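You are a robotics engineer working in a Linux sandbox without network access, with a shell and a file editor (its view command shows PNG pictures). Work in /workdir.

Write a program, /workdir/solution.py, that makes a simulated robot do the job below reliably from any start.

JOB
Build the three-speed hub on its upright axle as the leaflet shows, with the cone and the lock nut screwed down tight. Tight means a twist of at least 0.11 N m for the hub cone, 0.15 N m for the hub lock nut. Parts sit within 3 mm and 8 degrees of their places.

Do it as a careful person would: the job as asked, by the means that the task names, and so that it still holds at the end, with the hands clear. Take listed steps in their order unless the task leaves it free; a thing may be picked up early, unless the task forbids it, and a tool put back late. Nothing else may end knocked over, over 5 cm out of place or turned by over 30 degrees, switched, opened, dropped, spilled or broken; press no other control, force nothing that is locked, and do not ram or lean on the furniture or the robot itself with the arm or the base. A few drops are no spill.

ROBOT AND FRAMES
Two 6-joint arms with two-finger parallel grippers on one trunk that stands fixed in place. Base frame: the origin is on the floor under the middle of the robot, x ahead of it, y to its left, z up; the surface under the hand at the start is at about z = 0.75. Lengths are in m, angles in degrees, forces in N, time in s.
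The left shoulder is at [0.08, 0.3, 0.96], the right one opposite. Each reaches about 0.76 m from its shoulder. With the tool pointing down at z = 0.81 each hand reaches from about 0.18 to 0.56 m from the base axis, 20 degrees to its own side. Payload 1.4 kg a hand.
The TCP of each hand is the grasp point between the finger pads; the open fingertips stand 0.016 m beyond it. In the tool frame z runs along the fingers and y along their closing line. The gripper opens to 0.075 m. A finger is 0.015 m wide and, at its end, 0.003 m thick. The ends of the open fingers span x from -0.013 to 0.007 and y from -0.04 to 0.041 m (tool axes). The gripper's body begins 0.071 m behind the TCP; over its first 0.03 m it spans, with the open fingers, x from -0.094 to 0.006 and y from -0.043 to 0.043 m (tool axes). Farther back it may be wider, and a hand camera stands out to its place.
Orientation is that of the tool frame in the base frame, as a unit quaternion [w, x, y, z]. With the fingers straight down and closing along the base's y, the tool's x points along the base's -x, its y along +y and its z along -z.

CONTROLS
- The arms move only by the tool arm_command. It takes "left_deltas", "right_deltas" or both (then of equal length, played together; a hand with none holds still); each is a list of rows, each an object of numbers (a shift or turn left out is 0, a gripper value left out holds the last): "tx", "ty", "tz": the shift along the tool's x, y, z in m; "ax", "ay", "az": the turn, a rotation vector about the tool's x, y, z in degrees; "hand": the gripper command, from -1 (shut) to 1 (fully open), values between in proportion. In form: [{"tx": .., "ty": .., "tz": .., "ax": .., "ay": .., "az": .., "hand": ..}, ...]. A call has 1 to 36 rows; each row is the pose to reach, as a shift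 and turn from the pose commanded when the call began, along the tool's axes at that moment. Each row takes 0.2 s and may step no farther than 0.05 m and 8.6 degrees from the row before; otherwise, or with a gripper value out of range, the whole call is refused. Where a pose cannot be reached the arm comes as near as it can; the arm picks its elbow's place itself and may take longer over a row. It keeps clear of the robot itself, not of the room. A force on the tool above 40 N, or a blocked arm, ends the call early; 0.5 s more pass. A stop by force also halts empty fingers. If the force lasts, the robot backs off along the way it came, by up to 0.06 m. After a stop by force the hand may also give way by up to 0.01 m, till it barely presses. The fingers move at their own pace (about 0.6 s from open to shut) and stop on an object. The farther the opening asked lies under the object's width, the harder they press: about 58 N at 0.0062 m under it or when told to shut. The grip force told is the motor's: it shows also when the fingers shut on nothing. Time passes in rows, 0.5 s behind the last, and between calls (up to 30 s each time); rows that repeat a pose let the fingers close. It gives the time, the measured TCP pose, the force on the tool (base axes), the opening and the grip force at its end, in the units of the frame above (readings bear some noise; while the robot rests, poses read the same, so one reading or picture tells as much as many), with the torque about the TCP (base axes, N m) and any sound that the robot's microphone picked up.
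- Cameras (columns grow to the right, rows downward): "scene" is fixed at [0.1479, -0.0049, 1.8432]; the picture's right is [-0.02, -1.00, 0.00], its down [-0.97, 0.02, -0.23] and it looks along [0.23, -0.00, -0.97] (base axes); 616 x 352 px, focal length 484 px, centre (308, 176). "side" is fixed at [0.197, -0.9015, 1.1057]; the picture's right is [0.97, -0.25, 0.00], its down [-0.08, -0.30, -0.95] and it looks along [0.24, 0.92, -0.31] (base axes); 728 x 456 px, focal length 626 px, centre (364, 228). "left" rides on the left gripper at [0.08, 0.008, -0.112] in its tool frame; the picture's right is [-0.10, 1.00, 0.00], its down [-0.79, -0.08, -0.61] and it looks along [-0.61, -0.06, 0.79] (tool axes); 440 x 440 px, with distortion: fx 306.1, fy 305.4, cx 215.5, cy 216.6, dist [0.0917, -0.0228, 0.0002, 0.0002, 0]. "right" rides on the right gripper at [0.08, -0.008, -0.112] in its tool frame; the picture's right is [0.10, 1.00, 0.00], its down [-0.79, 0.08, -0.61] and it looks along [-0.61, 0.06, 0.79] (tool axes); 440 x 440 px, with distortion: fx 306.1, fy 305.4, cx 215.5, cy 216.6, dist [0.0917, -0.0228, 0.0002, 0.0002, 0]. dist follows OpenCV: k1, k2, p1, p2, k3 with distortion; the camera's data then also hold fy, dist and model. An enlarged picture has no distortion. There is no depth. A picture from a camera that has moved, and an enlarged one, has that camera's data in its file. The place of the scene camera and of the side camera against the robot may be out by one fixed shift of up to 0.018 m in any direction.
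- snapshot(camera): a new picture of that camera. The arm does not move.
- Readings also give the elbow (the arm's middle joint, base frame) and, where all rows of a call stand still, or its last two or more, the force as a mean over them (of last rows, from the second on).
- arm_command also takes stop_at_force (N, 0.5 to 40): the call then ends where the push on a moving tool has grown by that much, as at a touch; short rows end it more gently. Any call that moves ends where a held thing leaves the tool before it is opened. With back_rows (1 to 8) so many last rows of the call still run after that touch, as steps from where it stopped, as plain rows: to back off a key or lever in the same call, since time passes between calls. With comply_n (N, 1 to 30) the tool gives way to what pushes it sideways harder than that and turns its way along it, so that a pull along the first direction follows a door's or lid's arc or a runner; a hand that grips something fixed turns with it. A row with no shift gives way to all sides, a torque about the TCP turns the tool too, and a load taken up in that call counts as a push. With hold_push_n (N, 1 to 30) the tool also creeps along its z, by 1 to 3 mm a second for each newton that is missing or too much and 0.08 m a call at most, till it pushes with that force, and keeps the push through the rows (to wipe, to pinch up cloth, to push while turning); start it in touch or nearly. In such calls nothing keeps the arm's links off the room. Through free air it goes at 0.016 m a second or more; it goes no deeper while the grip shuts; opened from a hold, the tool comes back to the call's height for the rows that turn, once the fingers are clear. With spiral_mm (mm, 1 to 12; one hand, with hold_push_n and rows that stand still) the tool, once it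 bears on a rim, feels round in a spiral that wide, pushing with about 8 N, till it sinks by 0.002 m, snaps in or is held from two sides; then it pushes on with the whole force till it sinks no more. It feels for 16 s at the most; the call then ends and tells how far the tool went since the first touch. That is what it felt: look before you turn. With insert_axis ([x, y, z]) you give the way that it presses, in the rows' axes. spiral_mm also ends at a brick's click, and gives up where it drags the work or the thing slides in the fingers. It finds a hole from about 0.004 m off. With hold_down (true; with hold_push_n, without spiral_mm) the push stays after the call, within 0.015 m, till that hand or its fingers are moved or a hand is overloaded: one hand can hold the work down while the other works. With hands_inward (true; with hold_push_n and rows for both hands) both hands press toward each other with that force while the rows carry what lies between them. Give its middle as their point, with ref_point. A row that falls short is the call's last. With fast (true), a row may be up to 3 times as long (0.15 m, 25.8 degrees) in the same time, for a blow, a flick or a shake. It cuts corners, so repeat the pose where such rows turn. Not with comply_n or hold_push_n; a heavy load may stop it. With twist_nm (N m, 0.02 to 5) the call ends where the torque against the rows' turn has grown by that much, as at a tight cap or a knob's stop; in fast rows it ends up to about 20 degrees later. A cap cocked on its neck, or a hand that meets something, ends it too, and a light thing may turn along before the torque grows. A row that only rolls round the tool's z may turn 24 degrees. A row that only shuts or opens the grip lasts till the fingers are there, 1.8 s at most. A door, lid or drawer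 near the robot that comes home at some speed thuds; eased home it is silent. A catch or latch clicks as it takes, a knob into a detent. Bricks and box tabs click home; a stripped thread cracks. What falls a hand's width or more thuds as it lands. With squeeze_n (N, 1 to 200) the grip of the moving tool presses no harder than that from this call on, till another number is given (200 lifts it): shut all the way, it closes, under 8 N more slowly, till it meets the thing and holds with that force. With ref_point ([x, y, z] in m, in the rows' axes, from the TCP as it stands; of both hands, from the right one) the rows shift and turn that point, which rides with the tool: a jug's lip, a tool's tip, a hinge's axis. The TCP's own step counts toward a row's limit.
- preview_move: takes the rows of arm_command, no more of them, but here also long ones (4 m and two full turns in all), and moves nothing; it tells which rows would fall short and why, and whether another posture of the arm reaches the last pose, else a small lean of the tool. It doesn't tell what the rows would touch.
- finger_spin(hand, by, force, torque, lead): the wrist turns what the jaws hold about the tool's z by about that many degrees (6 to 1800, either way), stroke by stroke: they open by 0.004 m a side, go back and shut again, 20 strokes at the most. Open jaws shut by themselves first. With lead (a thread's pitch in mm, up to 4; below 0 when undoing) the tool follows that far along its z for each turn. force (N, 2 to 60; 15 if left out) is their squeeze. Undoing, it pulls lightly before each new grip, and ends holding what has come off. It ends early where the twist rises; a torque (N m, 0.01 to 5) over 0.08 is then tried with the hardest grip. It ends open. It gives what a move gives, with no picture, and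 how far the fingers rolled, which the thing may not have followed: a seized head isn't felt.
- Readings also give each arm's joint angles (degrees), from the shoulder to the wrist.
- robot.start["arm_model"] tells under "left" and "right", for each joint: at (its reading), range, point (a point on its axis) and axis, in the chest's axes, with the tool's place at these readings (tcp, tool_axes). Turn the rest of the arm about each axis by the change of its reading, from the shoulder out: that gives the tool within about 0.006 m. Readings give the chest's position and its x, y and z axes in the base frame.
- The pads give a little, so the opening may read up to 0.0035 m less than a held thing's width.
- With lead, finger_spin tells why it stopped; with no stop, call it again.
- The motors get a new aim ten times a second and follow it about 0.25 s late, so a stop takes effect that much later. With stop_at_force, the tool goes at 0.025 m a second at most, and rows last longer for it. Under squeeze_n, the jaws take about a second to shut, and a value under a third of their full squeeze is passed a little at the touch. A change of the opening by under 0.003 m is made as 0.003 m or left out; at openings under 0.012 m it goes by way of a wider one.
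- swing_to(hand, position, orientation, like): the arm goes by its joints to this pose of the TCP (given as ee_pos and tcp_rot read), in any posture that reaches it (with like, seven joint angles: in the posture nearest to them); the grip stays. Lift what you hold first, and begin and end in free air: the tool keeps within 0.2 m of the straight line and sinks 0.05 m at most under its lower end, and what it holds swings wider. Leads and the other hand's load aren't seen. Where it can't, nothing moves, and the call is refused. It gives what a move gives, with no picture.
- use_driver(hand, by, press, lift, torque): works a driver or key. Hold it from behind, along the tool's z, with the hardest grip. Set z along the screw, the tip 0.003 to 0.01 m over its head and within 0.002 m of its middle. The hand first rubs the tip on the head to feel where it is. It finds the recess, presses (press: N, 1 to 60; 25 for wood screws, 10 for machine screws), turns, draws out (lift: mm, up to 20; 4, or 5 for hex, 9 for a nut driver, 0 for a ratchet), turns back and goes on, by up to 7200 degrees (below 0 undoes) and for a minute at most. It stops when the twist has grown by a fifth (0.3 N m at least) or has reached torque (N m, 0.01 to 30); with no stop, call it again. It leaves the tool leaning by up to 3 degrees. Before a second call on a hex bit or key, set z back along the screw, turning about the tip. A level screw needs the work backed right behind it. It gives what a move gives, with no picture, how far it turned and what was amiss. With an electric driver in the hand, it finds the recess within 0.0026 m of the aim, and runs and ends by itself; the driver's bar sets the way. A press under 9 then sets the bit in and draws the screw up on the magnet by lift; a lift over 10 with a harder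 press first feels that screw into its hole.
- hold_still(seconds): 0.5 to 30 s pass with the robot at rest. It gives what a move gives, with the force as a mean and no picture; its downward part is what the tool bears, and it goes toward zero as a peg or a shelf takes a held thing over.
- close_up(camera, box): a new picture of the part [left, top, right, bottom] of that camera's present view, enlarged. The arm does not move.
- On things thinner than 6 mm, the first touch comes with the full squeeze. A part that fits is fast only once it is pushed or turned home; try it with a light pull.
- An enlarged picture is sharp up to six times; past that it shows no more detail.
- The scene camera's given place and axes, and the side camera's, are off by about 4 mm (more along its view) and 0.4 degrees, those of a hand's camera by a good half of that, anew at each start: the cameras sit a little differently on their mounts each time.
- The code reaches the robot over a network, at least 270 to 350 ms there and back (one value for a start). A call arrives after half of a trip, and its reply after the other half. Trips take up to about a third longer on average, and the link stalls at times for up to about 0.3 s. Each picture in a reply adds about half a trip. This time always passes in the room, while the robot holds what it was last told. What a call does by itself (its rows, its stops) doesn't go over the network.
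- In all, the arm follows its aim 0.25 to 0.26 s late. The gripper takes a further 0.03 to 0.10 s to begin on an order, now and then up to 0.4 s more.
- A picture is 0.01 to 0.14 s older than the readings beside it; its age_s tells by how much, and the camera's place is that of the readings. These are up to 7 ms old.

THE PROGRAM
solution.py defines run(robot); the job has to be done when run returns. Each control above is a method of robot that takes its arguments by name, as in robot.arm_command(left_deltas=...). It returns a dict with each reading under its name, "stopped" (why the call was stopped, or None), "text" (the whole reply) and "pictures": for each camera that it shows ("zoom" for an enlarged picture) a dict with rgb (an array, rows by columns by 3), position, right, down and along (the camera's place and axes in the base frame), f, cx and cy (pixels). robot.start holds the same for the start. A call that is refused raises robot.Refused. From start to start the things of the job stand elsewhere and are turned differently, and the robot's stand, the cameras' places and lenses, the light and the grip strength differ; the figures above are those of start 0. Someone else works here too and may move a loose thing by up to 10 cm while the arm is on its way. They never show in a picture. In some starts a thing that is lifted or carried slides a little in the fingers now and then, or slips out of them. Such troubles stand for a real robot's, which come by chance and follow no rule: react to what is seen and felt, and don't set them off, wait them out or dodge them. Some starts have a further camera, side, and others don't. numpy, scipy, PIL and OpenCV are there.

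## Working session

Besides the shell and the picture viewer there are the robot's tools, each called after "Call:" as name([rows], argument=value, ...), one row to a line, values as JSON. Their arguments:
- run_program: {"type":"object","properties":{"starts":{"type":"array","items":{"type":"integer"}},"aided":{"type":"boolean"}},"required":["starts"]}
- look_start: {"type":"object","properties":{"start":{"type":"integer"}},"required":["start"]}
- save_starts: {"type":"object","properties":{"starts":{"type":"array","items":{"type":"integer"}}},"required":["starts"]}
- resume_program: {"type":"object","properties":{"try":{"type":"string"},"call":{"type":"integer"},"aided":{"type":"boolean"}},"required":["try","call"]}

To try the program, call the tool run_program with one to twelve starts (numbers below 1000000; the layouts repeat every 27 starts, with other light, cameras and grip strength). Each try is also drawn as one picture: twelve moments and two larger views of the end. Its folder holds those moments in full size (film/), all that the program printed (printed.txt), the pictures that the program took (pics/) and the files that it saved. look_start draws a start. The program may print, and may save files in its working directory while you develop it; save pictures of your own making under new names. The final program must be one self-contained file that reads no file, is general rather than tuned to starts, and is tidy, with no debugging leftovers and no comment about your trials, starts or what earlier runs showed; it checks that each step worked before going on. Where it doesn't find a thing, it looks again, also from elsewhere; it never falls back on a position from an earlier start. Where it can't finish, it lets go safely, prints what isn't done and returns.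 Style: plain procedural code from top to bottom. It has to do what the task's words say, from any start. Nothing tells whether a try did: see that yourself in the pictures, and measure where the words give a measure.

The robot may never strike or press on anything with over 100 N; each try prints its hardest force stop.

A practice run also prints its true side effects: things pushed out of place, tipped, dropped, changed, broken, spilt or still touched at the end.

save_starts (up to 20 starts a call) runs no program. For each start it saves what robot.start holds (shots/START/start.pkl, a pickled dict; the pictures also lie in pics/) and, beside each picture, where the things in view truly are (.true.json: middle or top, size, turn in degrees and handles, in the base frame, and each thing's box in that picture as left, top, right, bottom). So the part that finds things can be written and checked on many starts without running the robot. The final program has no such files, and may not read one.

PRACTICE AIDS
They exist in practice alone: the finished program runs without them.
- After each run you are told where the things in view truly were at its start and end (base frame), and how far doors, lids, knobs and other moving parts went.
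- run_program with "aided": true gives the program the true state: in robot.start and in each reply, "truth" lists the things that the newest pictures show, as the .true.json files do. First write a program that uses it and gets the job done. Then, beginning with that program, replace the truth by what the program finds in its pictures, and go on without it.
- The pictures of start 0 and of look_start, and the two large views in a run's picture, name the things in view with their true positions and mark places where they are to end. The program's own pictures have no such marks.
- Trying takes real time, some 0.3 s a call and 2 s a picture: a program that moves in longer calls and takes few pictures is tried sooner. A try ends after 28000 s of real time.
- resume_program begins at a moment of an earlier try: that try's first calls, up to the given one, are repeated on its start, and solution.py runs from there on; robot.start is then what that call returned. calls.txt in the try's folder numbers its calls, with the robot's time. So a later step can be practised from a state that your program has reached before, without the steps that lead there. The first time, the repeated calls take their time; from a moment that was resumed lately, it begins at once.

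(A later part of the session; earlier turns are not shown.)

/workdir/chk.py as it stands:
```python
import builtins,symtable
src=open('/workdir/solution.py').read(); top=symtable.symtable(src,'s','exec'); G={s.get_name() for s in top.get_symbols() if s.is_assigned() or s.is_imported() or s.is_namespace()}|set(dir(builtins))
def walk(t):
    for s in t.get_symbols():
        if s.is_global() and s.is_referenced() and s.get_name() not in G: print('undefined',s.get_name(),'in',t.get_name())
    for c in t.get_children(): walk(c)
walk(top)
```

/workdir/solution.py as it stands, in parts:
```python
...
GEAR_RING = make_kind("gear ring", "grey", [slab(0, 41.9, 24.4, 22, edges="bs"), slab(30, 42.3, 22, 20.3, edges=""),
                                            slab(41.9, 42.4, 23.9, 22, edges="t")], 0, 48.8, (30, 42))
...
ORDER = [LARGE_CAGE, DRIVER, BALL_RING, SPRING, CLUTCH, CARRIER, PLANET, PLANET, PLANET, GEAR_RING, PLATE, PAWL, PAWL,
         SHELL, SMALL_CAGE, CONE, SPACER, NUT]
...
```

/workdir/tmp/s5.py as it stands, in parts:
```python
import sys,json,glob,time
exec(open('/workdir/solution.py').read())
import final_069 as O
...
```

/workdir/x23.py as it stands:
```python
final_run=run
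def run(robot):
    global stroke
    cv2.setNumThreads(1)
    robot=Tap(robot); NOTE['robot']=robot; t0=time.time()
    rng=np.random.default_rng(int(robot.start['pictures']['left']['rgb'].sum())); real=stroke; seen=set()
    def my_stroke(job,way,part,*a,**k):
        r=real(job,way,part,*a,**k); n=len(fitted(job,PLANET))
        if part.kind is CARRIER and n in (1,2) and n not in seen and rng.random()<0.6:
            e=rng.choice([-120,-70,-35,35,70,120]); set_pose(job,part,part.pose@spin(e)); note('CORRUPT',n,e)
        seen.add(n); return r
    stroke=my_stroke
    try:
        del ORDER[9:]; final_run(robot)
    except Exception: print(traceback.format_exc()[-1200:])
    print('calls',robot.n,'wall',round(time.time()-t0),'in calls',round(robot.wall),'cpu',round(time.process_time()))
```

```bash
cd /workdir; head -8 mk.sh; grep -n "^def LOG" -A14 zdev.py; sed -i "s|^exec(open('/workdir/solution.py').read())|sys.path.insert(0,'/workdir'); exec(open('/workdir/solution.py').read()); import builtins; print=builtins.print|" tmp/s5.py; python3 tmp/s5.py
```

```text
#!/bin/bash
cd /workdir; for f in src/*.py "$@"; do cat $f; echo; echo; done > solution.py
python3 chk.py
82:def LOG():
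83-    if not _LOG: _LOG.append(open('log.txt','w'))
84-    return _LOG[0]
85-_print=print
86-def print(*a,**k):
87-    if 'file' in k: return _print(*a,**k)
88-    k.pop('flush',None); _print(*a,**k,file=LOG(),flush=True)
runs/069_start524 ['same', (None, array([489.,   4.]))]
runs/068_start301 [('r', -30, 1, 12, 0.6), ('r', -20, 2, 12, 0.4), ('r', 20, 7, 12, 0.4), ('l', -30, 1, 12, 0.4), ('l', -20, 2, 12, 0.5), ('l', 20, 4, 12, 0.4)]
runs/068_start306 [('r', -30, 1, 12, 0.5), ('r', -20, 1, 12, 0.5), ('r', 20, 5, 12, 0.4), ('l', -30, 1, 12, 0.4), ('l', -20, 2, 12, 0.5), ('l', 20, 6, 12, 0.4)]
runs/068_start309 [('r', -30, 1, 12, 0.4), ('r', -20, 1, 12, 0.5), ('r', 20, 4, 12, 0.3), ('l', -30, 0, 12, 0.6), ('l', -20, 4, 12, 0.4), ('l', 20, 9, 12, 0.4)]
runs/068_start311 [('r', -30, 1, 12, 0.4), ('r', -20, 1, 12, 0.6), ('r', 20, 6, 12, 0.4), ('l', -30, 2, 12, 0.5), ('l', -20, 3, 12, 0.4), ('l', 20, 6, 12, 0.4)]
runs/068_start312 [('r', -30, 0, 12, 0.5), ('r', -20, 1, 12, 0.3), ('r', 20, 5, 12, 0.3), ('l', -30, 1, 12, 0.5), ('l', -20, 1, 12, 0.4), ('l', 20, 8, 12, 0.3)]
runs/068_start313 [('r', -30, 0, 12, 0.4), ('r', -20, 0, 12, 0.4), ('r', 20, 6, 12, 0.3), ('l', -30, 2, 12, 0.4), ('l', -20, 3, 12, 0.4), ('l', 20, 7, 12, 0.3)]
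```

Call:
run_program(starts=[515,524,513,514,518,521,506,510], aided=false)

```text
start 515: the program ran to its end; ended at 158 s after 108 calls; force stops 0; side effects: none; picture: runs/070_start515/film.png
truly, at the start (base frame, m): large hub ball cage middle [0.449, 0.323, 0.753], turned 81.0 degrees; sprocket driver middle [0.466, 0.151, 0.762], turned 60.0 degrees; brass ball ring middle [0.311, 0.34, 0.756], turned -134.0 degrees; red clutch spring middle [0.26, 0.01, 0.754], turned -167.0 degrees; sliding clutch middle [0.495, 0.445, 0.754], turned 40.0 degrees; planet carrier middle [0.201, 0.113, 0.764], turned -23.0 degrees; toothed gear ring middle [0.379, 0.134, 0.771], turned 19.0 degrees; pawl plate middle [0.538, -0.295, 0.759], turned 126.0 degrees; hub shell middle [0.229, -0.261, 0.792], turned 158.0 degrees; small hub ball cage middle [0.276, -0.132, 0.753], turned 40.0 degrees; green axle spacer middle [0.327, 0.045, 0.754], turned 78.0 degrees; planet gear middle [0.346, 0.21, 0.756], turned -87.0 degrees; planet gear middle [0.378, 0.357, 0.756], turned -24.0 degrees; planet gear middle [0.446, 0.368, 0.756], turned -172.0 degrees; blue pawl middle [0.318, -0.267, 0.755], turned 140.0 degrees; blue pawl middle [0.323, -0.1, 0.755], turned -112.0 degrees
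truly, at the end (base frame, m): large hub ball cage middle [0.449, 0.323, 0.753], turned 81.0 degrees; sprocket driver middle [0.466, 0.151, 0.762], turned 60.0 degrees; brass ball ring middle [0.311, 0.34, 0.756], turned -134.0 degrees; red clutch spring middle [0.26, 0.01, 0.754], turned -167.0 degrees; sliding clutch middle [0.495, 0.445, 0.754], turned 40.0 degrees; planet carrier middle [0.201, 0.113, 0.764], turned -23.0 degrees; toothed gear ring middle [0.379, 0.134, 0.771], turned 19.0 degrees; pawl plate middle [0.538, -0.295, 0.759], turned 126.0 degrees; hub shell middle [0.229, -0.261, 0.792], turned 158.0 degrees; small hub ball cage middle [0.276, -0.132, 0.753], turned 40.0 degrees; green axle spacer middle [0.327, 0.045, 0.754], turned 78.0 degrees; planet gear middle [0.346, 0.21, 0.756], turned -87.0 degrees; planet gear middle [0.378, 0.357, 0.756], turned -24.0 degrees; planet gear middle [0.446, 0.368, 0.756], turned -172.0 degrees; blue pawl middle [0.318, -0.267, 0.755], turned 140.0 degrees; blue pawl middle [0.323, -0.1, 0.755], turned -112.0 degrees

start 524: the program ran to its end; ended at 154 s after 107 calls; force stops 0; side effects: none; picture: runs/070_start524/film.png
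truly, at the start (base frame, m): large hub ball cage middle [0.463, -0.236, 0.753], turned 37.0 degrees; sprocket driver middle [0.401, -0.052, 0.762], turned -86.0 degrees; brass ball ring middle [0.619, 0.203, 0.756], turned -27.0 degrees; red clutch spring middle [0.312, 0.082, 0.754], turned 167.0 degrees; sliding clutch middle [0.401, 0.078, 0.754], turned -118.0 degrees; planet carrier middle [0.34, 0.183, 0.764], turned -55.0 degrees; toothed gear ring middle [0.533, -0.295, 0.771], turned 1.0 degrees; pawl plate middle [0.452, 0.21, 0.759], turned -24.0 degrees; hub shell middle [0.491, -0.393, 0.792], turned 167.0 degrees; small hub ball cage middle [0.354, -0.314, 0.753], turned 150.0 degrees; green axle spacer middle [0.591, 0.049, 0.754], turned -141.0 degrees; planet gear middle [0.337, -0.238, 0.756], turned 172.0 degrees; planet gear middle [0.375, 0.306, 0.756], turned -27.0 degrees; planet gear middle [0.46, 0.296, 0.756], turned -134.0 degrees; blue pawl middle [0.458, -0.089, 0.755], turned -100.0 degrees; blue pawl middle [0.54, 0.056, 0.755], turned -88.0 degrees
truly, at the end (base frame, m): large hub ball cage middle [0.463, -0.236, 0.753], turned 37.0 degrees; sprocket driver middle [0.401, -0.052, 0.762], turned -86.0 degrees; brass ball ring middle [0.619, 0.203, 0.756], turned -27.0 degrees; red clutch spring middle [0.312, 0.082, 0.754], turned 167.0 degrees; sliding clutch middle [0.401, 0.078, 0.754], turned -118.0 degrees; planet carrier middle [0.34, 0.183, 0.764], turned -55.0 degrees; toothed gear ring middle [0.533, -0.295, 0.771], turned 1.0 degrees; pawl plate middle [0.452, 0.21, 0.759], turned -24.0 degrees; hub shell middle [0.491, -0.393, 0.792], turned 167.0 degrees; small hub ball cage middle [0.354, -0.314, 0.753], turned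 150.0 degrees; green axle spacer middle [0.591, 0.049, 0.754], turned -141.0 degrees; planet gear middle [0.337, -0.238, 0.756], turned 172.0 degrees; planet gear middle [0.375, 0.306, 0.756], turned -27.0 degrees; planet gear middle [0.46, 0.296, 0.756], turned -134.0 degrees; blue pawl middle [0.458, -0.089, 0.755], turned -100.0 degrees; blue pawl middle [0.54, 0.056, 0.755], turned -88.0 degrees

start 513: the program ran to its end; ended at 158 s after 104 calls; force stops 0; side effects: none; picture: runs/070_start513/film.png
truly, at the start (base frame, m): large hub ball cage middle [0.436, -0.236, 0.753], turned 66.0 degrees; sprocket driver middle [0.301, 0.285, 0.762], turned -131.0 degrees; brass ball ring middle [0.556, 0.297, 0.756], turned 57.0 degrees; red clutch spring middle [0.268, 0.03, 0.754], turned 122.0 degrees; sliding clutch middle [0.412, 0.287, 0.754], turned 44.0 degrees; planet carrier middle [0.233, -0.069, 0.764], turned 62.0 degrees; toothed gear ring middle [0.235, -0.295, 0.771], turned -39.0 degrees; pawl plate middle [0.338, -0.043, 0.759], turned -170.0 degrees; hub shell middle [0.467, -0.361, 0.792], turned -130.0 degrees; small hub ball cage middle [0.38, -0.239, 0.753], turned 103.0 degrees; green axle spacer middle [0.386, -0.397, 0.754], turned 79.0 degrees; planet gear middle [0.323, 0.028, 0.756], turned 55.0 degrees; planet gear middle [0.461, -0.018, 0.756], turned 50.0 degrees; planet gear middle [0.501, 0.117, 0.756], turned 83.0 degrees; blue pawl middle [0.289, -0.393, 0.755], turned 96.0 degrees; blue pawl middle [0.289, -0.09, 0.755], turned 168.0 degrees
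truly, at the end (base frame, m): large hub ball cage middle [0.436, -0.236, 0.753], turned 66.0 degrees; sprocket driver middle [0.301, 0.285, 0.762], turned -131.0 degrees; brass ball ring middle [0.556, 0.297, 0.756], turned 57.0 degrees; red clutch spring middle [0.268, 0.03, 0.754], turned 122.0 degrees; sliding clutch middle [0.412, 0.287, 0.754], turned 44.0 degrees; planet carrier middle [0.233, -0.069, 0.764], turned 62.0 degrees; toothed gear ring middle [0.235, -0.295, 0.771], turned -39.0 degrees; pawl plate middle [0.338, -0.043, 0.759], turned -170.0 degrees; hub shell middle [0.467, -0.361, 0.792], turned -130.0 degrees; small hub ball cage middle [0.38, -0.239, 0.753], turned 103.0 degrees; green axle spacer middle [0.386, -0.397, 0.754], turned 79.0 degrees; planet gear middle [0.323, 0.028, 0.756], turned 55.0 degrees; planet gear middle [0.461, -0.018, 0.756], turned 50.0 degrees; planet gear middle [0.501, 0.117, 0.756], turned 83.0 degrees; blue pawl middle [0.289, -0.393, 0.755], turned 96.0 degrees; blue pawl middle [0.289, -0.09, 0.755], turned 168.0 degrees

start 514: the program ran to its end; ended at 156 s after 107 calls; force stops 0; side effects: none; picture: runs/070_start514/film.png
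truly, at the start (base frame, m): large hub ball cage middle [0.229, 0.26, 0.753], turned -20.0 degrees; sprocket driver middle [0.463, 0.133, 0.762], turned 166.0 degrees; brass ball ring middle [0.33, 0.386, 0.756], turned 57.0 degrees; red clutch spring middle [0.591, 0.263, 0.754], turned 163.0 degrees; sliding clutch middle [0.502, -0.035, 0.754], turned -65.0 degrees; planet carrier middle [0.396, 0.297, 0.764], turned 58.0 degrees; toothed gear ring middle [0.294, 0.108, 0.771], turned -141.0 degrees; pawl plate middle [0.519, -0.356, 0.759], turned 11.0 degrees; hub shell middle [0.334, -0.277, 0.792], turned 92.0 degrees; small hub ball cage middle [0.451, -0.165, 0.753], turned -147.0 degrees; green axle spacer middle [0.327, -0.382, 0.754], turned -96.0 degrees; planet gear middle [0.301, -0.204, 0.756], turned 33.0 degrees; planet gear middle [0.41, -0.072, 0.756], turned 57.0 degrees; planet gear middle [0.507, 0.334, 0.756], turned 39.0 degrees; blue pawl middle [0.515, -0.265, 0.755], turned 7.0 degrees; hub cone middle [0.372, -0.21, 0.755], turned 89.0 degrees
truly, at the end (base frame, m): large hub ball cage middle [0.229, 0.26, 0.753], turned -20.0 degrees; sprocket driver middle [0.463, 0.133, 0.762], turned 166.0 degrees; brass ball ring middle [0.33, 0.386, 0.756], turned 57.0 degrees; red clutch spring middle [0.591, 0.263, 0.754], turned 163.0 degrees; sliding clutch middle [0.502, -0.035, 0.754], turned -65.0 degrees; planet carrier middle [0.396, 0.297, 0.764], turned 58.0 degrees; toothed gear ring middle [0.294, 0.108, 0.771], turned -141.0 degrees; pawl plate middle [0.519, -0.356, 0.759], turned 11.0 degrees; hub shell middle [0.334, -0.277, 0.792], turned 92.0 degrees; small hub ball cage middle [0.451, -0.165, 0.753], turned -147.0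 degrees; green axle spacer middle [0.327, -0.382, 0.754], turned -96.0 degrees; planet gear middle [0.301, -0.204, 0.756], turned 33.0 degrees; planet gear middle [0.41, -0.072, 0.756], turned 57.0 degrees; planet gear middle [0.507, 0.334, 0.756], turned 39.0 degrees; blue pawl middle [0.403, 0.023, 0.755], turned 11.0 degrees; blue pawl middle [0.515, -0.265, 0.755], turned 7.0 degrees

start 518: the program ran to its end; ended at 155 s after 106 calls; force stops 0; side effects: none; picture: runs/070_start518/film.png
truly, at the start (base frame, m): large hub ball cage middle [0.405, 0.231, 0.753], turned -96.0 degrees; sprocket driver middle [0.502, 0.363, 0.762], turned 25.0 degrees; brass ball ring middle [0.482, 0.191, 0.756], turned 41.0 degrees; red clutch spring middle [0.592, 0.257, 0.754], turned 117.0 degrees; sliding clutch middle [0.575, 0.034, 0.754], turned -119.0 degrees; planet carrier middle [0.523, -0.051, 0.764], turned -104.0 degrees; toothed gear ring middle [0.324, -0.133, 0.771], turned 124.0 degrees; pawl plate middle [0.345, 0.074, 0.759], turned -72.0 degrees; hub shell middle [0.52, -0.176, 0.792], turned 174.0 degrees; small hub ball cage middle [0.363, -0.059, 0.753], turned 41.0 degrees; green axle spacer middle [0.596, -0.04, 0.754], turned 46.0 degrees; planet gear middle [0.623, 0.068, 0.756], turned -171.0 degrees; planet gear middle [0.661, 0.023, 0.756], turned 0.0 degrees; planet gear middle [0.57, 0.144, 0.756], turned 85.0 degrees; blue pawl middle [0.41, 0.144, 0.755], turned -39.0 degrees; blue pawl middle [0.387, 0.009, 0.755], turned -158.0 degrees
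truly, at the end (base frame, m): large hub ball cage middle [0.405, 0.231, 0.753], turned -96.0 degrees; sprocket driver middle [0.502, 0.363, 0.762], turned 25.0 degrees; brass ball ring middle [0.482, 0.191, 0.756], turned 41.0 degrees; red clutch spring middle [0.592, 0.257, 0.754], turned 117.0 degrees; sliding clutch middle [0.575, 0.034, 0.754], turned -119.0 degrees; planet carrier middle [0.523, -0.051, 0.764], turned -104.0 degrees; toothed gear ring middle [0.324, -0.133, 0.771], turned 124.0 degrees; pawl plate middle [0.345, 0.074, 0.759], turned -72.0 degrees; hub shell middle [0.52, -0.176, 0.792], turned 174.0 degrees; small hub ball cage middle [0.363, -0.059, 0.753], turned 41.0 degrees; green axle spacer middle [0.596, -0.04, 0.754], turned 46.0 degrees; planet gear middle [0.623, 0.068, 0.756], turned -171.0 degrees; planet gear middle [0.661, 0.023, 0.756], turned 0.0 degrees; planet gear middle [0.57, 0.144, 0.756], turned 85.0 degrees; blue pawl middle [0.387, 0.009, 0.755], turned -158.0 degrees; hub cone middle [0.398, -0.184, 0.755], turned 18.0 degrees

start 521: the program ran to its end; ended at 159 s after 106 calls; force stops 0; side effects: none; picture: runs/070_start521/film.png
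truly, at the start (base frame, m): large hub ball cage middle [0.398, 0.29, 0.753], turned 15.0 degrees; sprocket driver middle [0.295, 0.244, 0.762], turned 154.0 degrees; brass ball ring middle [0.269, 0.117, 0.756], turned 135.0 degrees; red clutch spring middle [0.514, 0.246, 0.754], turned 58.0 degrees; sliding clutch middle [0.385, -0.106, 0.754], turned -173.0 degrees; planet carrier middle [0.419, 0.024, 0.764], turned -100.0 degrees; toothed gear ring middle [0.292, -0.303, 0.771], turned 115.0 degrees; pawl plate middle [0.448, -0.423, 0.759], turned 180.0 degrees; hub shell middle [0.282, -0.455, 0.792], turned 66.0 degrees; small hub ball cage middle [0.406, -0.478, 0.753], turned -14.0 degrees; green axle spacer middle [0.574, -0.02, 0.754], turned -73.0 degrees; planet gear middle [0.579, 0.075, 0.756], turned 115.0 degrees; planet gear middle [0.542, 0.045, 0.756], turned -105.0 degrees; planet gear middle [0.486, 0.135, 0.756], turned 86.0 degrees; blue pawl middle [0.554, 0.171, 0.755], turned -49.0 degrees; blue pawl middle [0.493, -0.27, 0.755], turned -2.0 degrees
truly, at the end (base frame, m): large hub ball cage middle [0.398, 0.29, 0.753], turned 15.0 degrees; sprocket driver middle [0.295, 0.244, 0.762], turned 154.0 degrees; brass ball ring middle [0.269, 0.117, 0.756], turned 135.0 degrees; red clutch spring middle [0.514, 0.246, 0.754], turned 58.0 degrees; sliding clutch middle [0.385, -0.106, 0.754], turned -173.0 degrees; planet carrier middle [0.419, 0.024, 0.764], turned -100.0 degrees; toothed gear ring middle [0.292, -0.303, 0.771], turned 115.0 degrees; pawl plate middle [0.448, -0.423, 0.759], turned 180.0 degrees; hub shell middle [0.282, -0.455, 0.792], turned 66.0 degrees; small hub ball cage middle [0.406, -0.478, 0.753], turned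 -14.0 degrees; green axle spacer middle [0.574, -0.02, 0.754], turned -73.0 degrees; planet gear middle [0.579, 0.075, 0.756], turned 115.0 degrees; planet gear middle [0.542, 0.045, 0.756], turned -105.0 degrees; planet gear middle [0.486, 0.135, 0.756], turned 86.0 degrees; blue pawl middle [0.554, 0.171, 0.755], turned -49.0 degrees; blue pawl middle [0.493, -0.27, 0.755], turned -2.0 degrees

start 506: the program ran to its end; ended at 161 s after 110 calls; force stops 0; side effects: none; picture: runs/070_start506/film.png
truly, at the start (base frame, m): large hub ball cage middle [0.342, 0.313, 0.753], turned -101.0 degrees; sprocket driver middle [0.302, -0.049, 0.762], turned 14.0 degrees; brass ball ring middle [0.442, 0.249, 0.756], turned 169.0 degrees; red clutch spring middle [0.384, -0.105, 0.754], turned -150.0 degrees; sliding clutch middle [0.391, 0.023, 0.754], turned -26.0 degrees; planet carrier middle [0.573, 0.347, 0.764], turned -72.0 degrees; toothed gear ring middle [0.283, 0.04, 0.771], turned 138.0 degrees; pawl plate middle [0.421, -0.305, 0.759], turned 48.0 degrees; hub shell middle [0.56, -0.386, 0.792], turned 118.0 degrees; small hub ball cage middle [0.463, -0.077, 0.753], turned 20.0 degrees; green axle spacer middle [0.518, -0.121, 0.754], turned 115.0 degrees; planet gear middle [0.392, 0.131, 0.756], turned 48.0 degrees; planet gear middle [0.248, 0.154, 0.756], turned -143.0 degrees; planet gear middle [0.283, 0.284, 0.756], turned 56.0 degrees; blue pawl middle [0.432, 0.167, 0.755], turned 76.0 degrees; blue pawl middle [0.467, -0.15, 0.755], turned 148.0 degrees
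truly, at the end (base frame, m): large hub ball cage middle [0.342, 0.313, 0.753], turned -101.0 degrees; sprocket driver middle [0.302, -0.049, 0.762], turned 14.0 degrees; brass ball ring middle [0.442, 0.249, 0.756], turned 169.0 degrees; red clutch spring middle [0.384, -0.105, 0.754], turned -150.0 degrees; sliding clutch middle [0.391, 0.023, 0.754], turned -26.0 degrees; planet carrier middle [0.573, 0.347, 0.764], turned -72.0 degrees; toothed gear ring middle [0.283, 0.04, 0.771], turned 138.0 degrees; pawl plate middle [0.421, -0.305, 0.759], turned 48.0 degrees; hub shell middle [0.56, -0.386, 0.792], turned 118.0 degrees; small hub ball cage middle [0.463, -0.077, 0.753], turned 20.0 degrees; green axle spacer middle [0.518, -0.121, 0.754], turned 115.0 degrees; planet gear middle [0.392, 0.131, 0.756], turned 48.0 degrees; planet gear middle [0.248, 0.154, 0.756], turned -143.0 degrees; planet gear middle [0.283, 0.284, 0.756], turned 56.0 degrees; blue pawl middle [0.432, 0.167, 0.755], turned 76.0 degrees; blue pawl middle [0.467, -0.15, 0.755], turned 148.0 degrees

start 510: the program ran to its end; ended at 163 s after 108 calls; force stops 0; side effects: none; picture: runs/070_start510/film.png
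truly, at the start (base frame, m): large hub ball cage middle [0.511, 0.121, 0.753], turned 101.0 degrees; sprocket driver middle [0.433, 0.319, 0.762], turned -176.0 degrees; brass ball ring middle [0.501, 0.416, 0.756], turned -12.0 degrees; red clutch spring middle [0.314, 0.116, 0.754], turned 154.0 degrees; sliding clutch middle [0.295, 0.356, 0.754], turned -32.0 degrees; planet carrier middle [0.428, 0.06, 0.764], turned 156.0 degrees; toothed gear ring middle [0.483, -0.288, 0.771], turned -52.0 degrees; pawl plate middle [0.602, 0.085, 0.759], turned 91.0 degrees; hub shell middle [0.669, -0.277, 0.792], turned 64.0 degrees; small hub ball cage middle [0.354, -0.019, 0.753], turned -115.0 degrees; green axle spacer middle [0.506, -0.057, 0.754], turned -100.0 degrees; planet gear middle [0.367, 0.279, 0.756], turned -80.0 degrees; planet gear middle [0.596, 0.18, 0.756], turned -136.0 degrees; planet gear middle [0.573, 0.326, 0.756], turned -120.0 degrees; blue pawl middle [0.54, 0.062, 0.755], turned 155.0 degrees; hub cone middle [0.361, -0.138, 0.755], turned 69.0 degrees
truly, at the end (base frame, m): large hub ball cage middle [0.511, 0.121, 0.753], turned 101.0 degrees; sprocket driver middle [0.433, 0.319, 0.762], turned -176.0 degrees; brass ball ring middle [0.501, 0.416, 0.756], turned -12.0 degrees; red clutch spring middle [0.314, 0.116, 0.754], turned 154.0 degrees; sliding clutch middle [0.295, 0.356, 0.754], turned -32.0 degrees; planet carrier middle [0.428, 0.06, 0.764], turned 156.0 degrees; toothed gear ring middle [0.483, -0.288, 0.771], turned -52.0 degrees; pawl plate middle [0.602, 0.085, 0.759], turned 91.0 degrees; hub shell middle [0.669, -0.277, 0.792], turned 64.0 degrees; small hub ball cage middle [0.354, -0.019, 0.753], turned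 -115.0 degrees; green axle spacer middle [0.506, -0.057, 0.754], turned -100.0 degrees; planet gear middle [0.367, 0.279, 0.756], turned -80.0 degrees; planet gear middle [0.596, 0.18, 0.756], turned -136.0 degrees; planet gear middle [0.573, 0.326, 0.756], turned -120.0 degrees; hub cone middle [0.361, -0.138, 0.755], turned 69.0 degrees; hub lock nut middle [0.599, -0.072, 0.754], turned -153.0 degrees
```

```bash
cd /workdir; tail -n 16 runs/070_start524/log.txt | cut -c1-200; sed -n 60,72p zdev.py | cut -c1-200
```

```text
       [ -8.21,   7.12,   6.9 ],
       [ -9.89,   4.51,   6.9 ],
       [-10.76,   1.55,   6.9 ],
       [-10.76,  -1.55,   6.9 ],
       [ -9.89,  -4.51,   6.9 ],
       [ -8.21,  -7.12,   6.9 ],
       [ -5.88,  -9.15,   6.9 ],
       [ -3.06, -10.44,   6.9 ],
       [ -0.  , -10.88,   6.9 ],
       [  3.06, -10.44,   6.9 ],
       [  5.88,  -9.15,   6.9 ],
       [  8.21,  -7.12,   6.9 ],
       [  9.89,  -4.51,   6.9 ],
       [ 10.76,  -1.55,   6.9 ]]), radius=np.float64(10.88), height=np.float64(6.9), grasp=0.0, aside=0.0, proper=None) is not in list.
Not done: large ball cage, sprocket driver, brass ball ring, red spring, sliding clutch, planet carrier, planet gear, planet gear, planet gear.
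calls 107 wall 195 in calls 127 cpu 33
        a=(view.arm.side,view.tool[:3,3].round(),round(pitch_of(view.tool)),job.table.ravel(),[l.corners[:4].mean(0).round() for l in job.leaflet],int(unknown.sum()))
    import re
    t=' '.join(str(round(v,2) if isinstance(v,float) else v) for v in a); t=re.sub(r' +',' ',t).replace('[ ','[').replace(' ]',']')
    print(n,round(r.t) if r else 0,tag,t,file=LOG(),flush=True)
def checkpoint(job,name):
    r=job.arms[0].robot; kinds=[p.kind for p in job.parts]
    for a in job.arms: a.robot=None; a.reply={k:v for k,v in a.reply.items() if k!='pictures'}
    for p in job.parts: p.kind=p.kind.name
    pickle.dump((job,r.n,{k:v for k,v in r.start.items()}),open(f'cp_{name}.pkl','wb'))
    for a in job.arms: a.robot=r
    for p,k in zip(job.parts,kinds): p.kind=k
    print('CHECKPOINT',name,'call',r.n,'t',r.t,flush=True)
def restore(robot,path):
```

```bash
cd /workdir; python3 - <<'E'
s=open('x23.py').read()
s=s.replace("global stroke","global stroke, build").replace("del ORDER[9:]; final_run(robot)","final_run(robot)").replace("    stroke=my_stroke\n","    stroke=my_stroke; real_build=build\n    build=lambda job,kind: kind is not GEAR_RING and real_build(job,kind)\n")
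open('x23.py','w').write(s)
E
./mk.sh zdev.py x23.py; tail -20 solution.py
```

```text
final_run=run
def run(robot):
    global stroke, build
    cv2.setNumThreads(1)
    robot=Tap(robot); NOTE['robot']=robot; t0=time.time()
    rng=np.random.default_rng(int(robot.start['pictures']['left']['rgb'].sum())); real=stroke; seen=set()
    def my_stroke(job,way,part,*a,**k):
        r=real(job,way,part,*a,**k); n=len(fitted(job,PLANET))
        if part.kind is CARRIER and n in (1,2) and n not in seen and rng.random()<0.6:
            e=rng.choice([-120,-70,-35,35,70,120]); set_pose(job,part,part.pose@spin(e)); note('CORRUPT',n,e)
        seen.add(n); return r
    stroke=my_stroke; real_build=build
    build=lambda job,kind: kind is not GEAR_RING and real_build(job,kind)
    try:
        final_run(robot)
    except Exception: print(traceback.format_exc()[-1200:])
    print('calls',robot.n,'wall',round(time.time()-t0),'in calls',round(robot.wall),'cpu',round(time.process_time()))
```

Call:
run_program(starts=[515,524,513,514,518,521,506,510], aided=false)

```text
start 515: the program ran to its end; ended at 956 s after 659 calls; force stops 0; side effects: none; picture: runs/071_start515/film.png
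truly, at the start (base frame, m): large hub ball cage middle [0.449, 0.323, 0.753], turned 81.0 degrees; sprocket driver middle [0.466, 0.151, 0.762], turned 60.0 degrees; brass ball ring middle [0.311, 0.34, 0.756], turned -134.0 degrees; red clutch spring middle [0.26, 0.01, 0.754], turned -167.0 degrees; sliding clutch middle [0.495, 0.445, 0.754], turned 40.0 degrees; planet carrier middle [0.201, 0.113, 0.764], turned -23.0 degrees; toothed gear ring middle [0.379, 0.134, 0.771], turned 19.0 degrees; pawl plate middle [0.538, -0.295, 0.759], turned 126.0 degrees; hub shell middle [0.229, -0.261, 0.792], turned 158.0 degrees; small hub ball cage middle [0.276, -0.132, 0.753], turned 40.0 degrees; green axle spacer middle [0.327, 0.045, 0.754], turned 78.0 degrees; planet gear middle [0.346, 0.21, 0.756], turned -87.0 degrees; planet gear middle [0.378, 0.357, 0.756], turned -24.0 degrees; planet gear middle [0.446, 0.368, 0.756], turned -172.0 degrees; blue pawl middle [0.318, -0.267, 0.755], turned 140.0 degrees; blue pawl middle [0.323, -0.1, 0.755], turned -112.0 degrees
truly, at the end (base frame, m): large hub ball cage middle [0.395, 0.045, 0.782], turned 72.0 degrees; sprocket driver middle [0.395, 0.045, 0.793], turned 76.0 degrees; brass ball ring middle [0.395, 0.045, 0.795], turned 160.0 degrees; red clutch spring middle [0.395, 0.045, 0.81], turned 123.0 degrees; sliding clutch middle [0.395, 0.045, 0.819], turned -39.0 degrees; planet carrier middle [0.395, 0.045, 0.836], turned -39.0 degrees; toothed gear ring middle [0.379, 0.134, 0.771], turned 19.0 degrees; pawl plate middle [0.538, -0.295, 0.759], turned 126.0 degrees; hub shell middle [0.229, -0.261, 0.792], turned 158.0 degrees; small hub ball cage middle [0.276, -0.132, 0.753], turned 40.0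 degrees; green axle spacer middle [0.327, 0.045, 0.754], turned 78.0 degrees; planet gear middle [0.381, 0.047, 0.837], turned -62.0 degrees; planet gear middle [0.4, 0.031, 0.837], turned 76.0 degrees; planet gear middle [0.404, 0.056, 0.837], turned 56.0 degrees; blue pawl middle [0.318, -0.267, 0.755], turned 140.0 degrees; blue pawl middle [0.323, -0.1, 0.755], turned -112.0 degrees

start 524: the program ran to its end; ended at 895 s after 625 calls; force stops 0; side effects: none; picture: runs/071_start524/film.png
truly, at the start (base frame, m): large hub ball cage middle [0.463, -0.236, 0.753], turned 37.0 degrees; sprocket driver middle [0.401, -0.052, 0.762], turned -86.0 degrees; brass ball ring middle [0.619, 0.203, 0.756], turned -27.0 degrees; red clutch spring middle [0.312, 0.082, 0.754], turned 167.0 degrees; sliding clutch middle [0.401, 0.078, 0.754], turned -118.0 degrees; planet carrier middle [0.34, 0.183, 0.764], turned -55.0 degrees; toothed gear ring middle [0.533, -0.295, 0.771], turned 1.0 degrees; pawl plate middle [0.452, 0.21, 0.759], turned -24.0 degrees; hub shell middle [0.491, -0.393, 0.792], turned 167.0 degrees; small hub ball cage middle [0.354, -0.314, 0.753], turned 150.0 degrees; green axle spacer middle [0.591, 0.049, 0.754], turned -141.0 degrees; planet gear middle [0.337, -0.238, 0.756], turned 172.0 degrees; planet gear middle [0.375, 0.306, 0.756], turned -27.0 degrees; planet gear middle [0.46, 0.296, 0.756], turned -134.0 degrees; blue pawl middle [0.458, -0.089, 0.755], turned -100.0 degrees; blue pawl middle [0.54, 0.056, 0.755], turned -88.0 degrees
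truly, at the end (base frame, m): large hub ball cage middle [0.495, -0.005, 0.782], turned 51.0 degrees; sprocket driver middle [0.495, -0.005, 0.793], turned -94.0 degrees; brass ball ring middle [0.495, -0.005, 0.795], turned -72.0 degrees; red clutch spring middle [0.495, -0.005, 0.81], turned -175.0 degrees; sliding clutch middle [0.495, -0.005, 0.819], turned -155.0 degrees; planet carrier middle [0.495, -0.005, 0.836], turned 68.0 degrees; toothed gear ring middle [0.533, -0.295, 0.771], turned 1.0 degrees; pawl plate middle [0.452, 0.21, 0.759], turned -24.0 degrees; hub shell middle [0.491, -0.393, 0.792], turned 167.0 degrees; small hub ball cage middle [0.354, -0.314, 0.753], turned 150.0 degrees; green axle spacer middle [0.591, 0.049, 0.754], turned -141.0 degrees; planet gear middle [0.506, 0.004, 0.837], turned 7.0 degrees; planet gear middle [0.497, -0.019, 0.837], turned 70.0 degrees; planet gear middle [0.482, 0.0, 0.837], turned -155.0 degrees; blue pawl middle [0.458, -0.089, 0.755], turned -100.0 degrees; blue pawl middle [0.54, 0.056, 0.755], turned -88.0 degrees

start 513: the program ran to its end; ended at 954 s after 675 calls; force stops 0; side effects: none; picture: runs/071_start513/film.png
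truly, at the start (base frame, m): large hub ball cage middle [0.436, -0.236, 0.753], turned 66.0 degrees; sprocket driver middle [0.301, 0.285, 0.762], turned -131.0 degrees; brass ball ring middle [0.556, 0.297, 0.756], turned 57.0 degrees; red clutch spring middle [0.268, 0.03, 0.754], turned 122.0 degrees; sliding clutch middle [0.412, 0.287, 0.754], turned 44.0 degrees; planet carrier middle [0.233, -0.069, 0.764], turned 62.0 degrees; toothed gear ring middle [0.235, -0.295, 0.771], turned -39.0 degrees; pawl plate middle [0.338, -0.043, 0.759], turned -170.0 degrees; hub shell middle [0.467, -0.361, 0.792], turned -130.0 degrees; small hub ball cage middle [0.38, -0.239, 0.753], turned 103.0 degrees; green axle spacer middle [0.386, -0.397, 0.754], turned 79.0 degrees; planet gear middle [0.323, 0.028, 0.756], turned 55.0 degrees; planet gear middle [0.461, -0.018, 0.756], turned 50.0 degrees; planet gear middle [0.501, 0.117, 0.756], turned 83.0 degrees; blue pawl middle [0.289, -0.393, 0.755], turned 96.0 degrees; blue pawl middle [0.289, -0.09, 0.755], turned 168.0 degrees
truly, at the end (base frame, m): large hub ball cage middle [0.395, -0.055, 0.782], turned 46.0 degrees; sprocket driver middle [0.395, -0.055, 0.793], turned 152.0 degrees; brass ball ring middle [0.396, -0.055, 0.795], turned 61.0 degrees; red clutch spring middle [0.395, -0.055, 0.81], turned 167.0 degrees; sliding clutch middle [0.395, -0.055, 0.819], turned -75.0 degrees; planet carrier middle [0.395, -0.055, 0.836], turned -44.0 degrees; toothed gear ring middle [0.235, -0.295, 0.771], turned -39.0 degrees; pawl plate middle [0.338, -0.043, 0.759], turned -170.0 degrees; hub shell middle [0.467, -0.361, 0.792], turned -130.0 degrees; small hub ball cage middle [0.38, -0.239, 0.753],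 turned 103.0 degrees; green axle spacer middle [0.386, -0.397, 0.754], turned 79.0 degrees; planet gear middle [0.399, -0.069, 0.837], turned -160.0 degrees; planet gear middle [0.381, -0.052, 0.837], turned 100.0 degrees; planet gear middle [0.405, -0.045, 0.837], turned -28.0 degrees; blue pawl middle [0.289, -0.393, 0.755], turned 96.0 degrees; blue pawl middle [0.289, -0.09, 0.755], turned 168.0 degrees

start 514: the program ran to its end; ended at 1011 s after 680 calls; force stops 0; side effects: none; picture: runs/071_start514/film.png
truly, at the start (base frame, m): large hub ball cage middle [0.229, 0.26, 0.753], turned -20.0 degrees; sprocket driver middle [0.463, 0.133, 0.762], turned 166.0 degrees; brass ball ring middle [0.33, 0.386, 0.756], turned 57.0 degrees; red clutch spring middle [0.591, 0.263, 0.754], turned 163.0 degrees; sliding clutch middle [0.502, -0.035, 0.754], turned -65.0 degrees; planet carrier middle [0.396, 0.297, 0.764], turned 58.0 degrees; toothed gear ring middle [0.294, 0.108, 0.771], turned -141.0 degrees; pawl plate middle [0.519, -0.356, 0.759], turned 11.0 degrees; hub shell middle [0.334, -0.277, 0.792], turned 92.0 degrees; small hub ball cage middle [0.451, -0.165, 0.753], turned -147.0 degrees; green axle spacer middle [0.327, -0.382, 0.754], turned -96.0 degrees; planet gear middle [0.301, -0.204, 0.756], turned 33.0 degrees; planet gear middle [0.41, -0.072, 0.756], turned 57.0 degrees; planet gear middle [0.507, 0.334, 0.756], turned 39.0 degrees; blue pawl middle [0.515, -0.265, 0.755], turned 7.0 degrees; hub cone middle [0.372, -0.21, 0.755], turned 89.0 degrees
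truly, at the end (base frame, m): large hub ball cage middle [0.445, -0.005, 0.782], turned 59.0 degrees; sprocket driver middle [0.445, -0.005, 0.793], turned 172.0 degrees; brass ball ring middle [0.445, -0.005, 0.795], turned -11.0 degrees; red clutch spring middle [0.445, -0.005, 0.81], turned 142.0 degrees; sliding clutch middle [0.445, -0.005, 0.819], turned 162.0 degrees; planet carrier middle [0.445, -0.005, 0.836], turned -126.0 degrees; toothed gear ring middle [0.294, 0.108, 0.771], turned -141.0 degrees; pawl plate middle [0.519, -0.356, 0.759], turned 11.0 degrees; hub shell middle [0.334, -0.277, 0.792], turned 92.0 degrees; small hub ball cage middle [0.451, -0.165, 0.753], turned -147.0 degrees; green axle spacer middle [0.327, -0.382, 0.754], turned -96.0 degrees; planet gear middle [0.432, -0.011, 0.837], turned 127.0 degrees; planet gear middle [0.447, 0.009, 0.837], turned -93.0 degrees; planet gear middle [0.457, -0.014, 0.837], turned 171.0 degrees; blue pawl middle [0.515, -0.265, 0.755], turned 7.0 degrees; hub cone middle [0.372, -0.21, 0.755], turned 89.0 degrees

start 518: the program ran to its end; ended at 953 s after 639 calls; force stops 0; side effects: none; picture: runs/071_start518/film.png
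truly, at the start (base frame, m): large hub ball cage middle [0.405, 0.231, 0.753], turned -96.0 degrees; sprocket driver middle [0.502, 0.363, 0.762], turned 25.0 degrees; brass ball ring middle [0.482, 0.191, 0.756], turned 41.0 degrees; red clutch spring middle [0.592, 0.257, 0.754], turned 117.0 degrees; sliding clutch middle [0.575, 0.034, 0.754], turned -119.0 degrees; planet carrier middle [0.523, -0.051, 0.764], turned -104.0 degrees; toothed gear ring middle [0.324, -0.133, 0.771], turned 124.0 degrees; pawl plate middle [0.345, 0.074, 0.759], turned -72.0 degrees; hub shell middle [0.52, -0.176, 0.792], turned 174.0 degrees; small hub ball cage middle [0.363, -0.059, 0.753], turned 41.0 degrees; green axle spacer middle [0.596, -0.04, 0.754], turned 46.0 degrees; planet gear middle [0.623, 0.068, 0.756], turned -171.0 degrees; planet gear middle [0.661, 0.023, 0.756], turned 0.0 degrees; planet gear middle [0.57, 0.144, 0.756], turned 85.0 degrees; blue pawl middle [0.41, 0.144, 0.755], turned -39.0 degrees; blue pawl middle [0.387, 0.009, 0.755], turned -158.0 degrees
truly, at the end (base frame, m): sprocket driver middle [0.495, 0.095, 0.793], turned -2.0 degrees; brass ball ring middle [0.495, 0.095, 0.795], turned 35.0 degrees; red clutch spring middle [0.495, 0.095, 0.81], turned 108.0 degrees; sliding clutch middle [0.495, 0.095, 0.819], turned -76.0 degrees; planet carrier middle [0.495, 0.095, 0.836], turned -169.0 degrees; toothed gear ring middle [0.324, -0.133, 0.771], turned 124.0 degrees; pawl plate middle [0.345, 0.074, 0.759], turned -72.0 degrees; hub shell middle [0.52, -0.176, 0.792], turned 174.0 degrees; small hub ball cage middle [0.363, -0.059, 0.753], turned 41.0 degrees; green axle spacer middle [0.596, -0.04, 0.754], turned 46.0 degrees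; planet gear middle [0.498, 0.081, 0.837], turned -20.0 degrees; planet gear middle [0.482, 0.1, 0.837], turned 25.0 degrees; planet gear middle [0.506, 0.105, 0.837], turned -31.0 degrees; blue pawl middle [0.387, 0.009, 0.755], turned -158.0 degrees; hub cone middle [0.398, -0.184, 0.755], turned 18.0 degrees; hub lock nut middle [0.359, -0.306, 0.754], turned 99.0 degrees

start 521: the program ran to its end; ended at 986 s after 649 calls; force stops 0; side effects: none; picture: runs/071_start521/film.png
truly, at the start (base frame, m): large hub ball cage middle [0.398, 0.29, 0.753], turned 15.0 degrees; sprocket driver middle [0.295, 0.244, 0.762], turned 154.0 degrees; brass ball ring middle [0.269, 0.117, 0.756], turned 135.0 degrees; red clutch spring middle [0.514, 0.246, 0.754], turned 58.0 degrees; sliding clutch middle [0.385, -0.106, 0.754], turned -173.0 degrees; planet carrier middle [0.419, 0.024, 0.764], turned -100.0 degrees; toothed gear ring middle [0.292, -0.303, 0.771], turned 115.0 degrees; pawl plate middle [0.448, -0.423, 0.759], turned 180.0 degrees; hub shell middle [0.282, -0.455, 0.792], turned 66.0 degrees; small hub ball cage middle [0.406, -0.478, 0.753], turned -14.0 degrees; green axle spacer middle [0.574, -0.02, 0.754], turned -73.0 degrees; planet gear middle [0.579, 0.075, 0.756], turned 115.0 degrees; planet gear middle [0.542, 0.045, 0.756], turned -105.0 degrees; planet gear middle [0.486, 0.135, 0.756], turned 86.0 degrees; blue pawl middle [0.554, 0.171, 0.755], turned -49.0 degrees; blue pawl middle [0.493, -0.27, 0.755], turned -2.0 degrees
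truly, at the end (base frame, m): large hub ball cage middle [0.445, -0.055, 0.782], turned -6.0 degrees; sprocket driver middle [0.445, -0.055, 0.793], turned -171.0 degrees; brass ball ring middle [0.445, -0.055, 0.795], turned 79.0 degrees; red clutch spring middle [0.445, -0.055, 0.81], turned 46.0 degrees; sliding clutch middle [0.445, -0.055, 0.819], turned 158.0 degrees; planet carrier middle [0.445, -0.055, 0.836], turned 70.0 degrees; toothed gear ring middle [0.292, -0.303, 0.771], turned 115.0 degrees; pawl plate middle [0.448, -0.423, 0.759], turned 180.0 degrees; hub shell middle [0.282, -0.455, 0.792], turned 66.0 degrees; small hub ball cage middle [0.406, -0.478, 0.753], turned -14.0 degrees; green axle spacer middle [0.574, -0.02, 0.754], turned -73.0 degrees; planet gear middle [0.432, -0.05, 0.837], turned 122.0 degrees; planet gear middle [0.456, -0.046, 0.837], turned 141.0 degrees; planet gear middle [0.448, -0.07, 0.837], turned -151.0 degrees; blue pawl middle [0.554, 0.171, 0.755], turned -49.0 degrees; blue pawl middle [0.493, -0.27, 0.755], turned -2.0 degrees

start 506: the program ran to its end; ended at 867 s after 617 calls; force stops 0; side effects: none; picture: runs/071_start506/film.png
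truly, at the start (base frame, m): large hub ball cage middle [0.342, 0.313, 0.753], turned -101.0 degrees; sprocket driver middle [0.302, -0.049, 0.762], turned 14.0 degrees; brass ball ring middle [0.442, 0.249, 0.756], turned 169.0 degrees; red clutch spring middle [0.384, -0.105, 0.754], turned -150.0 degrees; sliding clutch middle [0.391, 0.023, 0.754], turned -26.0 degrees; planet carrier middle [0.573, 0.347, 0.764], turned -72.0 degrees; toothed gear ring middle [0.283, 0.04, 0.771], turned 138.0 degrees; pawl plate middle [0.421, -0.305, 0.759], turned 48.0 degrees; hub shell middle [0.56, -0.386, 0.792], turned 118.0 degrees; small hub ball cage middle [0.463, -0.077, 0.753], turned 20.0 degrees; green axle spacer middle [0.518, -0.121, 0.754], turned 115.0 degrees; planet gear middle [0.392, 0.131, 0.756], turned 48.0 degrees; planet gear middle [0.248, 0.154, 0.756], turned -143.0 degrees; planet gear middle [0.283, 0.284, 0.756], turned 56.0 degrees; blue pawl middle [0.432, 0.167, 0.755], turned 76.0 degrees; blue pawl middle [0.467, -0.15, 0.755], turned 148.0 degrees
truly, at the end (base frame, m): large hub ball cage middle [0.445, -0.005, 0.782], turned -121.0 degrees; sprocket driver middle [0.445, -0.005, 0.793], turned -29.0 degrees; brass ball ring middle [0.445, -0.004, 0.795], turned 139.0 degrees; red clutch spring middle [0.445, -0.005, 0.81], turned -161.0 degrees; sliding clutch middle [0.445, -0.005, 0.819], turned 29.0 degrees; planet carrier middle [0.445, -0.005, 0.836], turned 71.0 degrees; toothed gear ring middle [0.283, 0.04, 0.771], turned 138.0 degrees; pawl plate middle [0.421, -0.305, 0.759], turned 48.0 degrees; hub shell middle [0.56, -0.386, 0.792], turned 118.0 degrees; small hub ball cage middle [0.463, -0.077, 0.753], turned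 20.0 degrees; green axle spacer middle [0.518, -0.121, 0.754], turned 115.0 degrees; planet gear middle [0.447, -0.019, 0.837], turned 177.0 degrees; planet gear middle [0.455, 0.004, 0.837], turned -7.0 degrees; planet gear middle [0.431, -0.001, 0.837], turned 102.0 degrees; blue pawl middle [0.432, 0.167, 0.755], turned 76.0 degrees; blue pawl middle [0.467, -0.15, 0.755], turned 148.0 degrees

start 510: the program ran to its end; ended at 1046 s after 674 calls; force stops 0; side effects: none; picture: runs/071_start510/film.png
truly, at the start (base frame, m): large hub ball cage middle [0.511, 0.121, 0.753], turned 101.0 degrees; sprocket driver middle [0.433, 0.319, 0.762], turned -176.0 degrees; brass ball ring middle [0.501, 0.416, 0.756], turned -12.0 degrees; red clutch spring middle [0.314, 0.116, 0.754], turned 154.0 degrees; sliding clutch middle [0.295, 0.356, 0.754], turned -32.0 degrees; planet carrier middle [0.428, 0.06, 0.764], turned 156.0 degrees; toothed gear ring middle [0.483, -0.288, 0.771], turned -52.0 degrees; pawl plate middle [0.602, 0.085, 0.759], turned 91.0 degrees; hub shell middle [0.669, -0.277, 0.792], turned 64.0 degrees; small hub ball cage middle [0.354, -0.019, 0.753], turned -115.0 degrees; green axle spacer middle [0.506, -0.057, 0.754], turned -100.0 degrees; planet gear middle [0.367, 0.279, 0.756], turned -80.0 degrees; planet gear middle [0.596, 0.18, 0.756], turned -136.0 degrees; planet gear middle [0.573, 0.326, 0.756], turned -120.0 degrees; blue pawl middle [0.54, 0.062, 0.755], turned 155.0 degrees; hub cone middle [0.361, -0.138, 0.755], turned 69.0 degrees
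truly, at the end (base frame, m): large hub ball cage middle [0.495, 0.045, 0.782], turned 160.0 degrees; sprocket driver middle [0.495, 0.045, 0.793], turned 156.0 degrees; brass ball ring middle [0.495, 0.045, 0.795], turned -53.0 degrees; red clutch spring middle [0.495, 0.045, 0.81], turned 120.0 degrees; sliding clutch middle [0.495, 0.045, 0.819], turned -177.0 degrees; planet carrier middle [0.495, 0.045, 0.836], turned -46.0 degrees; toothed gear ring middle [0.483, -0.288, 0.771], turned -52.0 degrees; pawl plate middle [0.602, 0.085, 0.759], turned 91.0 degrees; hub shell middle [0.669, -0.277, 0.792], turned 64.0 degrees; small hub ball cage middle [0.354, -0.019, 0.753], turned -115.0 degrees; green axle spacer middle [0.506, -0.057, 0.754], turned -100.0 degrees; planet gear middle [0.498, 0.031, 0.837], turned 33.0 degrees; planet gear middle [0.481, 0.048, 0.837], turned -143.0 degrees; planet gear middle [0.505, 0.055, 0.837], turned 102.0 degrees; blue pawl middle [0.54, 0.062, 0.755], turned 155.0 degrees; blue pawl middle [0.372, 0.035, 0.755], turned 170.0 degrees
```

```bash
cd /workdir; for d in runs/071_*; do echo -n "$d: "; grep -a " gaps \|CORRUPT\|Trouble" $d/log.txt | awk '/gaps/{printf "%s%s(%.2f/%.2f) ", ($5>(($6>0)?$6:0)+0.2?"!":""),$4,$5,$6} /CORRUPT/{printf "[C%s] ",$5} /Trouble/{printf "<%s> ",$0}'; echo; done
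```

```text
runs/071_start506: 0(0.76/0.76) 0(0.82/0.82) 5(0.87/0.87) 0(0.99/0.99) [C-120] !120(0.65/-1.10) 0(0.72/0.72) 0(1.68/1.68) 0(1.71/1.71) 0(1.57/1.57) 0(1.76/1.76) 0(1.04/1.04) 0(1.06/1.06) 
runs/071_start510: <Trouble: the planet carrier slipped out of the fingers.> <Trouble: the tipped planet carrier is not where it lay.> 0(0.85/0.85) -5(0.83/0.83) 5(0.88/0.88) 0(0.92/0.92) 5(0.61/0.61) 0(0.64/0.64) 0(0.81/0.81) 0(0.89/0.89) 5(0.95/0.95) 0(1.05/1.05) [C120] !-115(0.42/-0.61) 0(0.48/0.48) 
runs/071_start513: 0(0.84/0.84) 0(0.80/0.80) 15(0.36/0.36) 0(0.42/0.42) -5(0.22/0.22) 0(0.18/0.18) 5(0.78/0.78) 0(0.82/0.82) 10(0.48/0.48) 0(0.50/0.50) -5(0.47/0.47) 0(0.53/0.53) 
runs/071_start514: <Trouble: the red spring is not where it lay.> <Trouble: the fingers met something on their way to the sliding clutch.> 0(0.80/0.80) 0(0.82/0.82) 5(0.45/0.45) 0(0.46/0.46) -5(0.26/0.26) 0(0.29/0.29) 0(1.69/1.69) 0(1.70/1.70) 5(0.59/0.59) 0(0.75/0.75) [C-70] !90(0.43/-1.22) 0(0.41/0.41) 
runs/071_start515: <Trouble: the right arm has no clear way.> 5(0.84/0.84) 0(0.83/0.83) 15(0.80/0.75) 5(0.75/0.75) -10(0.30/0.30) -5(0.23/0.23) 0(0.77/0.77) 0(0.79/0.79) 10(0.76/0.76) 0(0.71/0.71) -5(0.44/0.44) 0(0.43/0.43) 
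runs/071_start518: 5(0.85/0.85) -5(0.82/0.82) 10(0.67/0.67) 0(0.75/0.75) [C70] !-70(0.49/-0.07) 0(0.61/0.61) 0(1.57/1.57) 0(1.62/1.62) 15(0.55/0.51) 0(0.60/0.60) -5(0.54/0.54) -5(0.57/0.57) 
runs/071_start521: -5(0.76/0.76) -5(0.85/0.85) 5(0.69/0.69) 0(0.67/0.67) -5(0.22/0.22) 0(0.14/0.14) 0(0.84/0.84) 0(0.88/0.88) 10(0.69/0.69) 0(0.68/0.68) -5(0.44/0.44) 0(0.43/0.43) 
runs/071_start524: 0(0.85/0.85) 0(0.85/0.85) 10(0.42/0.42) 5(0.40/0.40) [C-120] !120(0.29/-0.16) 0(0.39/0.39) 0(1.12/1.12) 0(1.10/1.10) 5(0.27/0.27) 0(0.42/0.42) 0(0.44/0.44) 20(0.43/0.42) -5(0.33/0.33) -5(0.40/0.40) 
```

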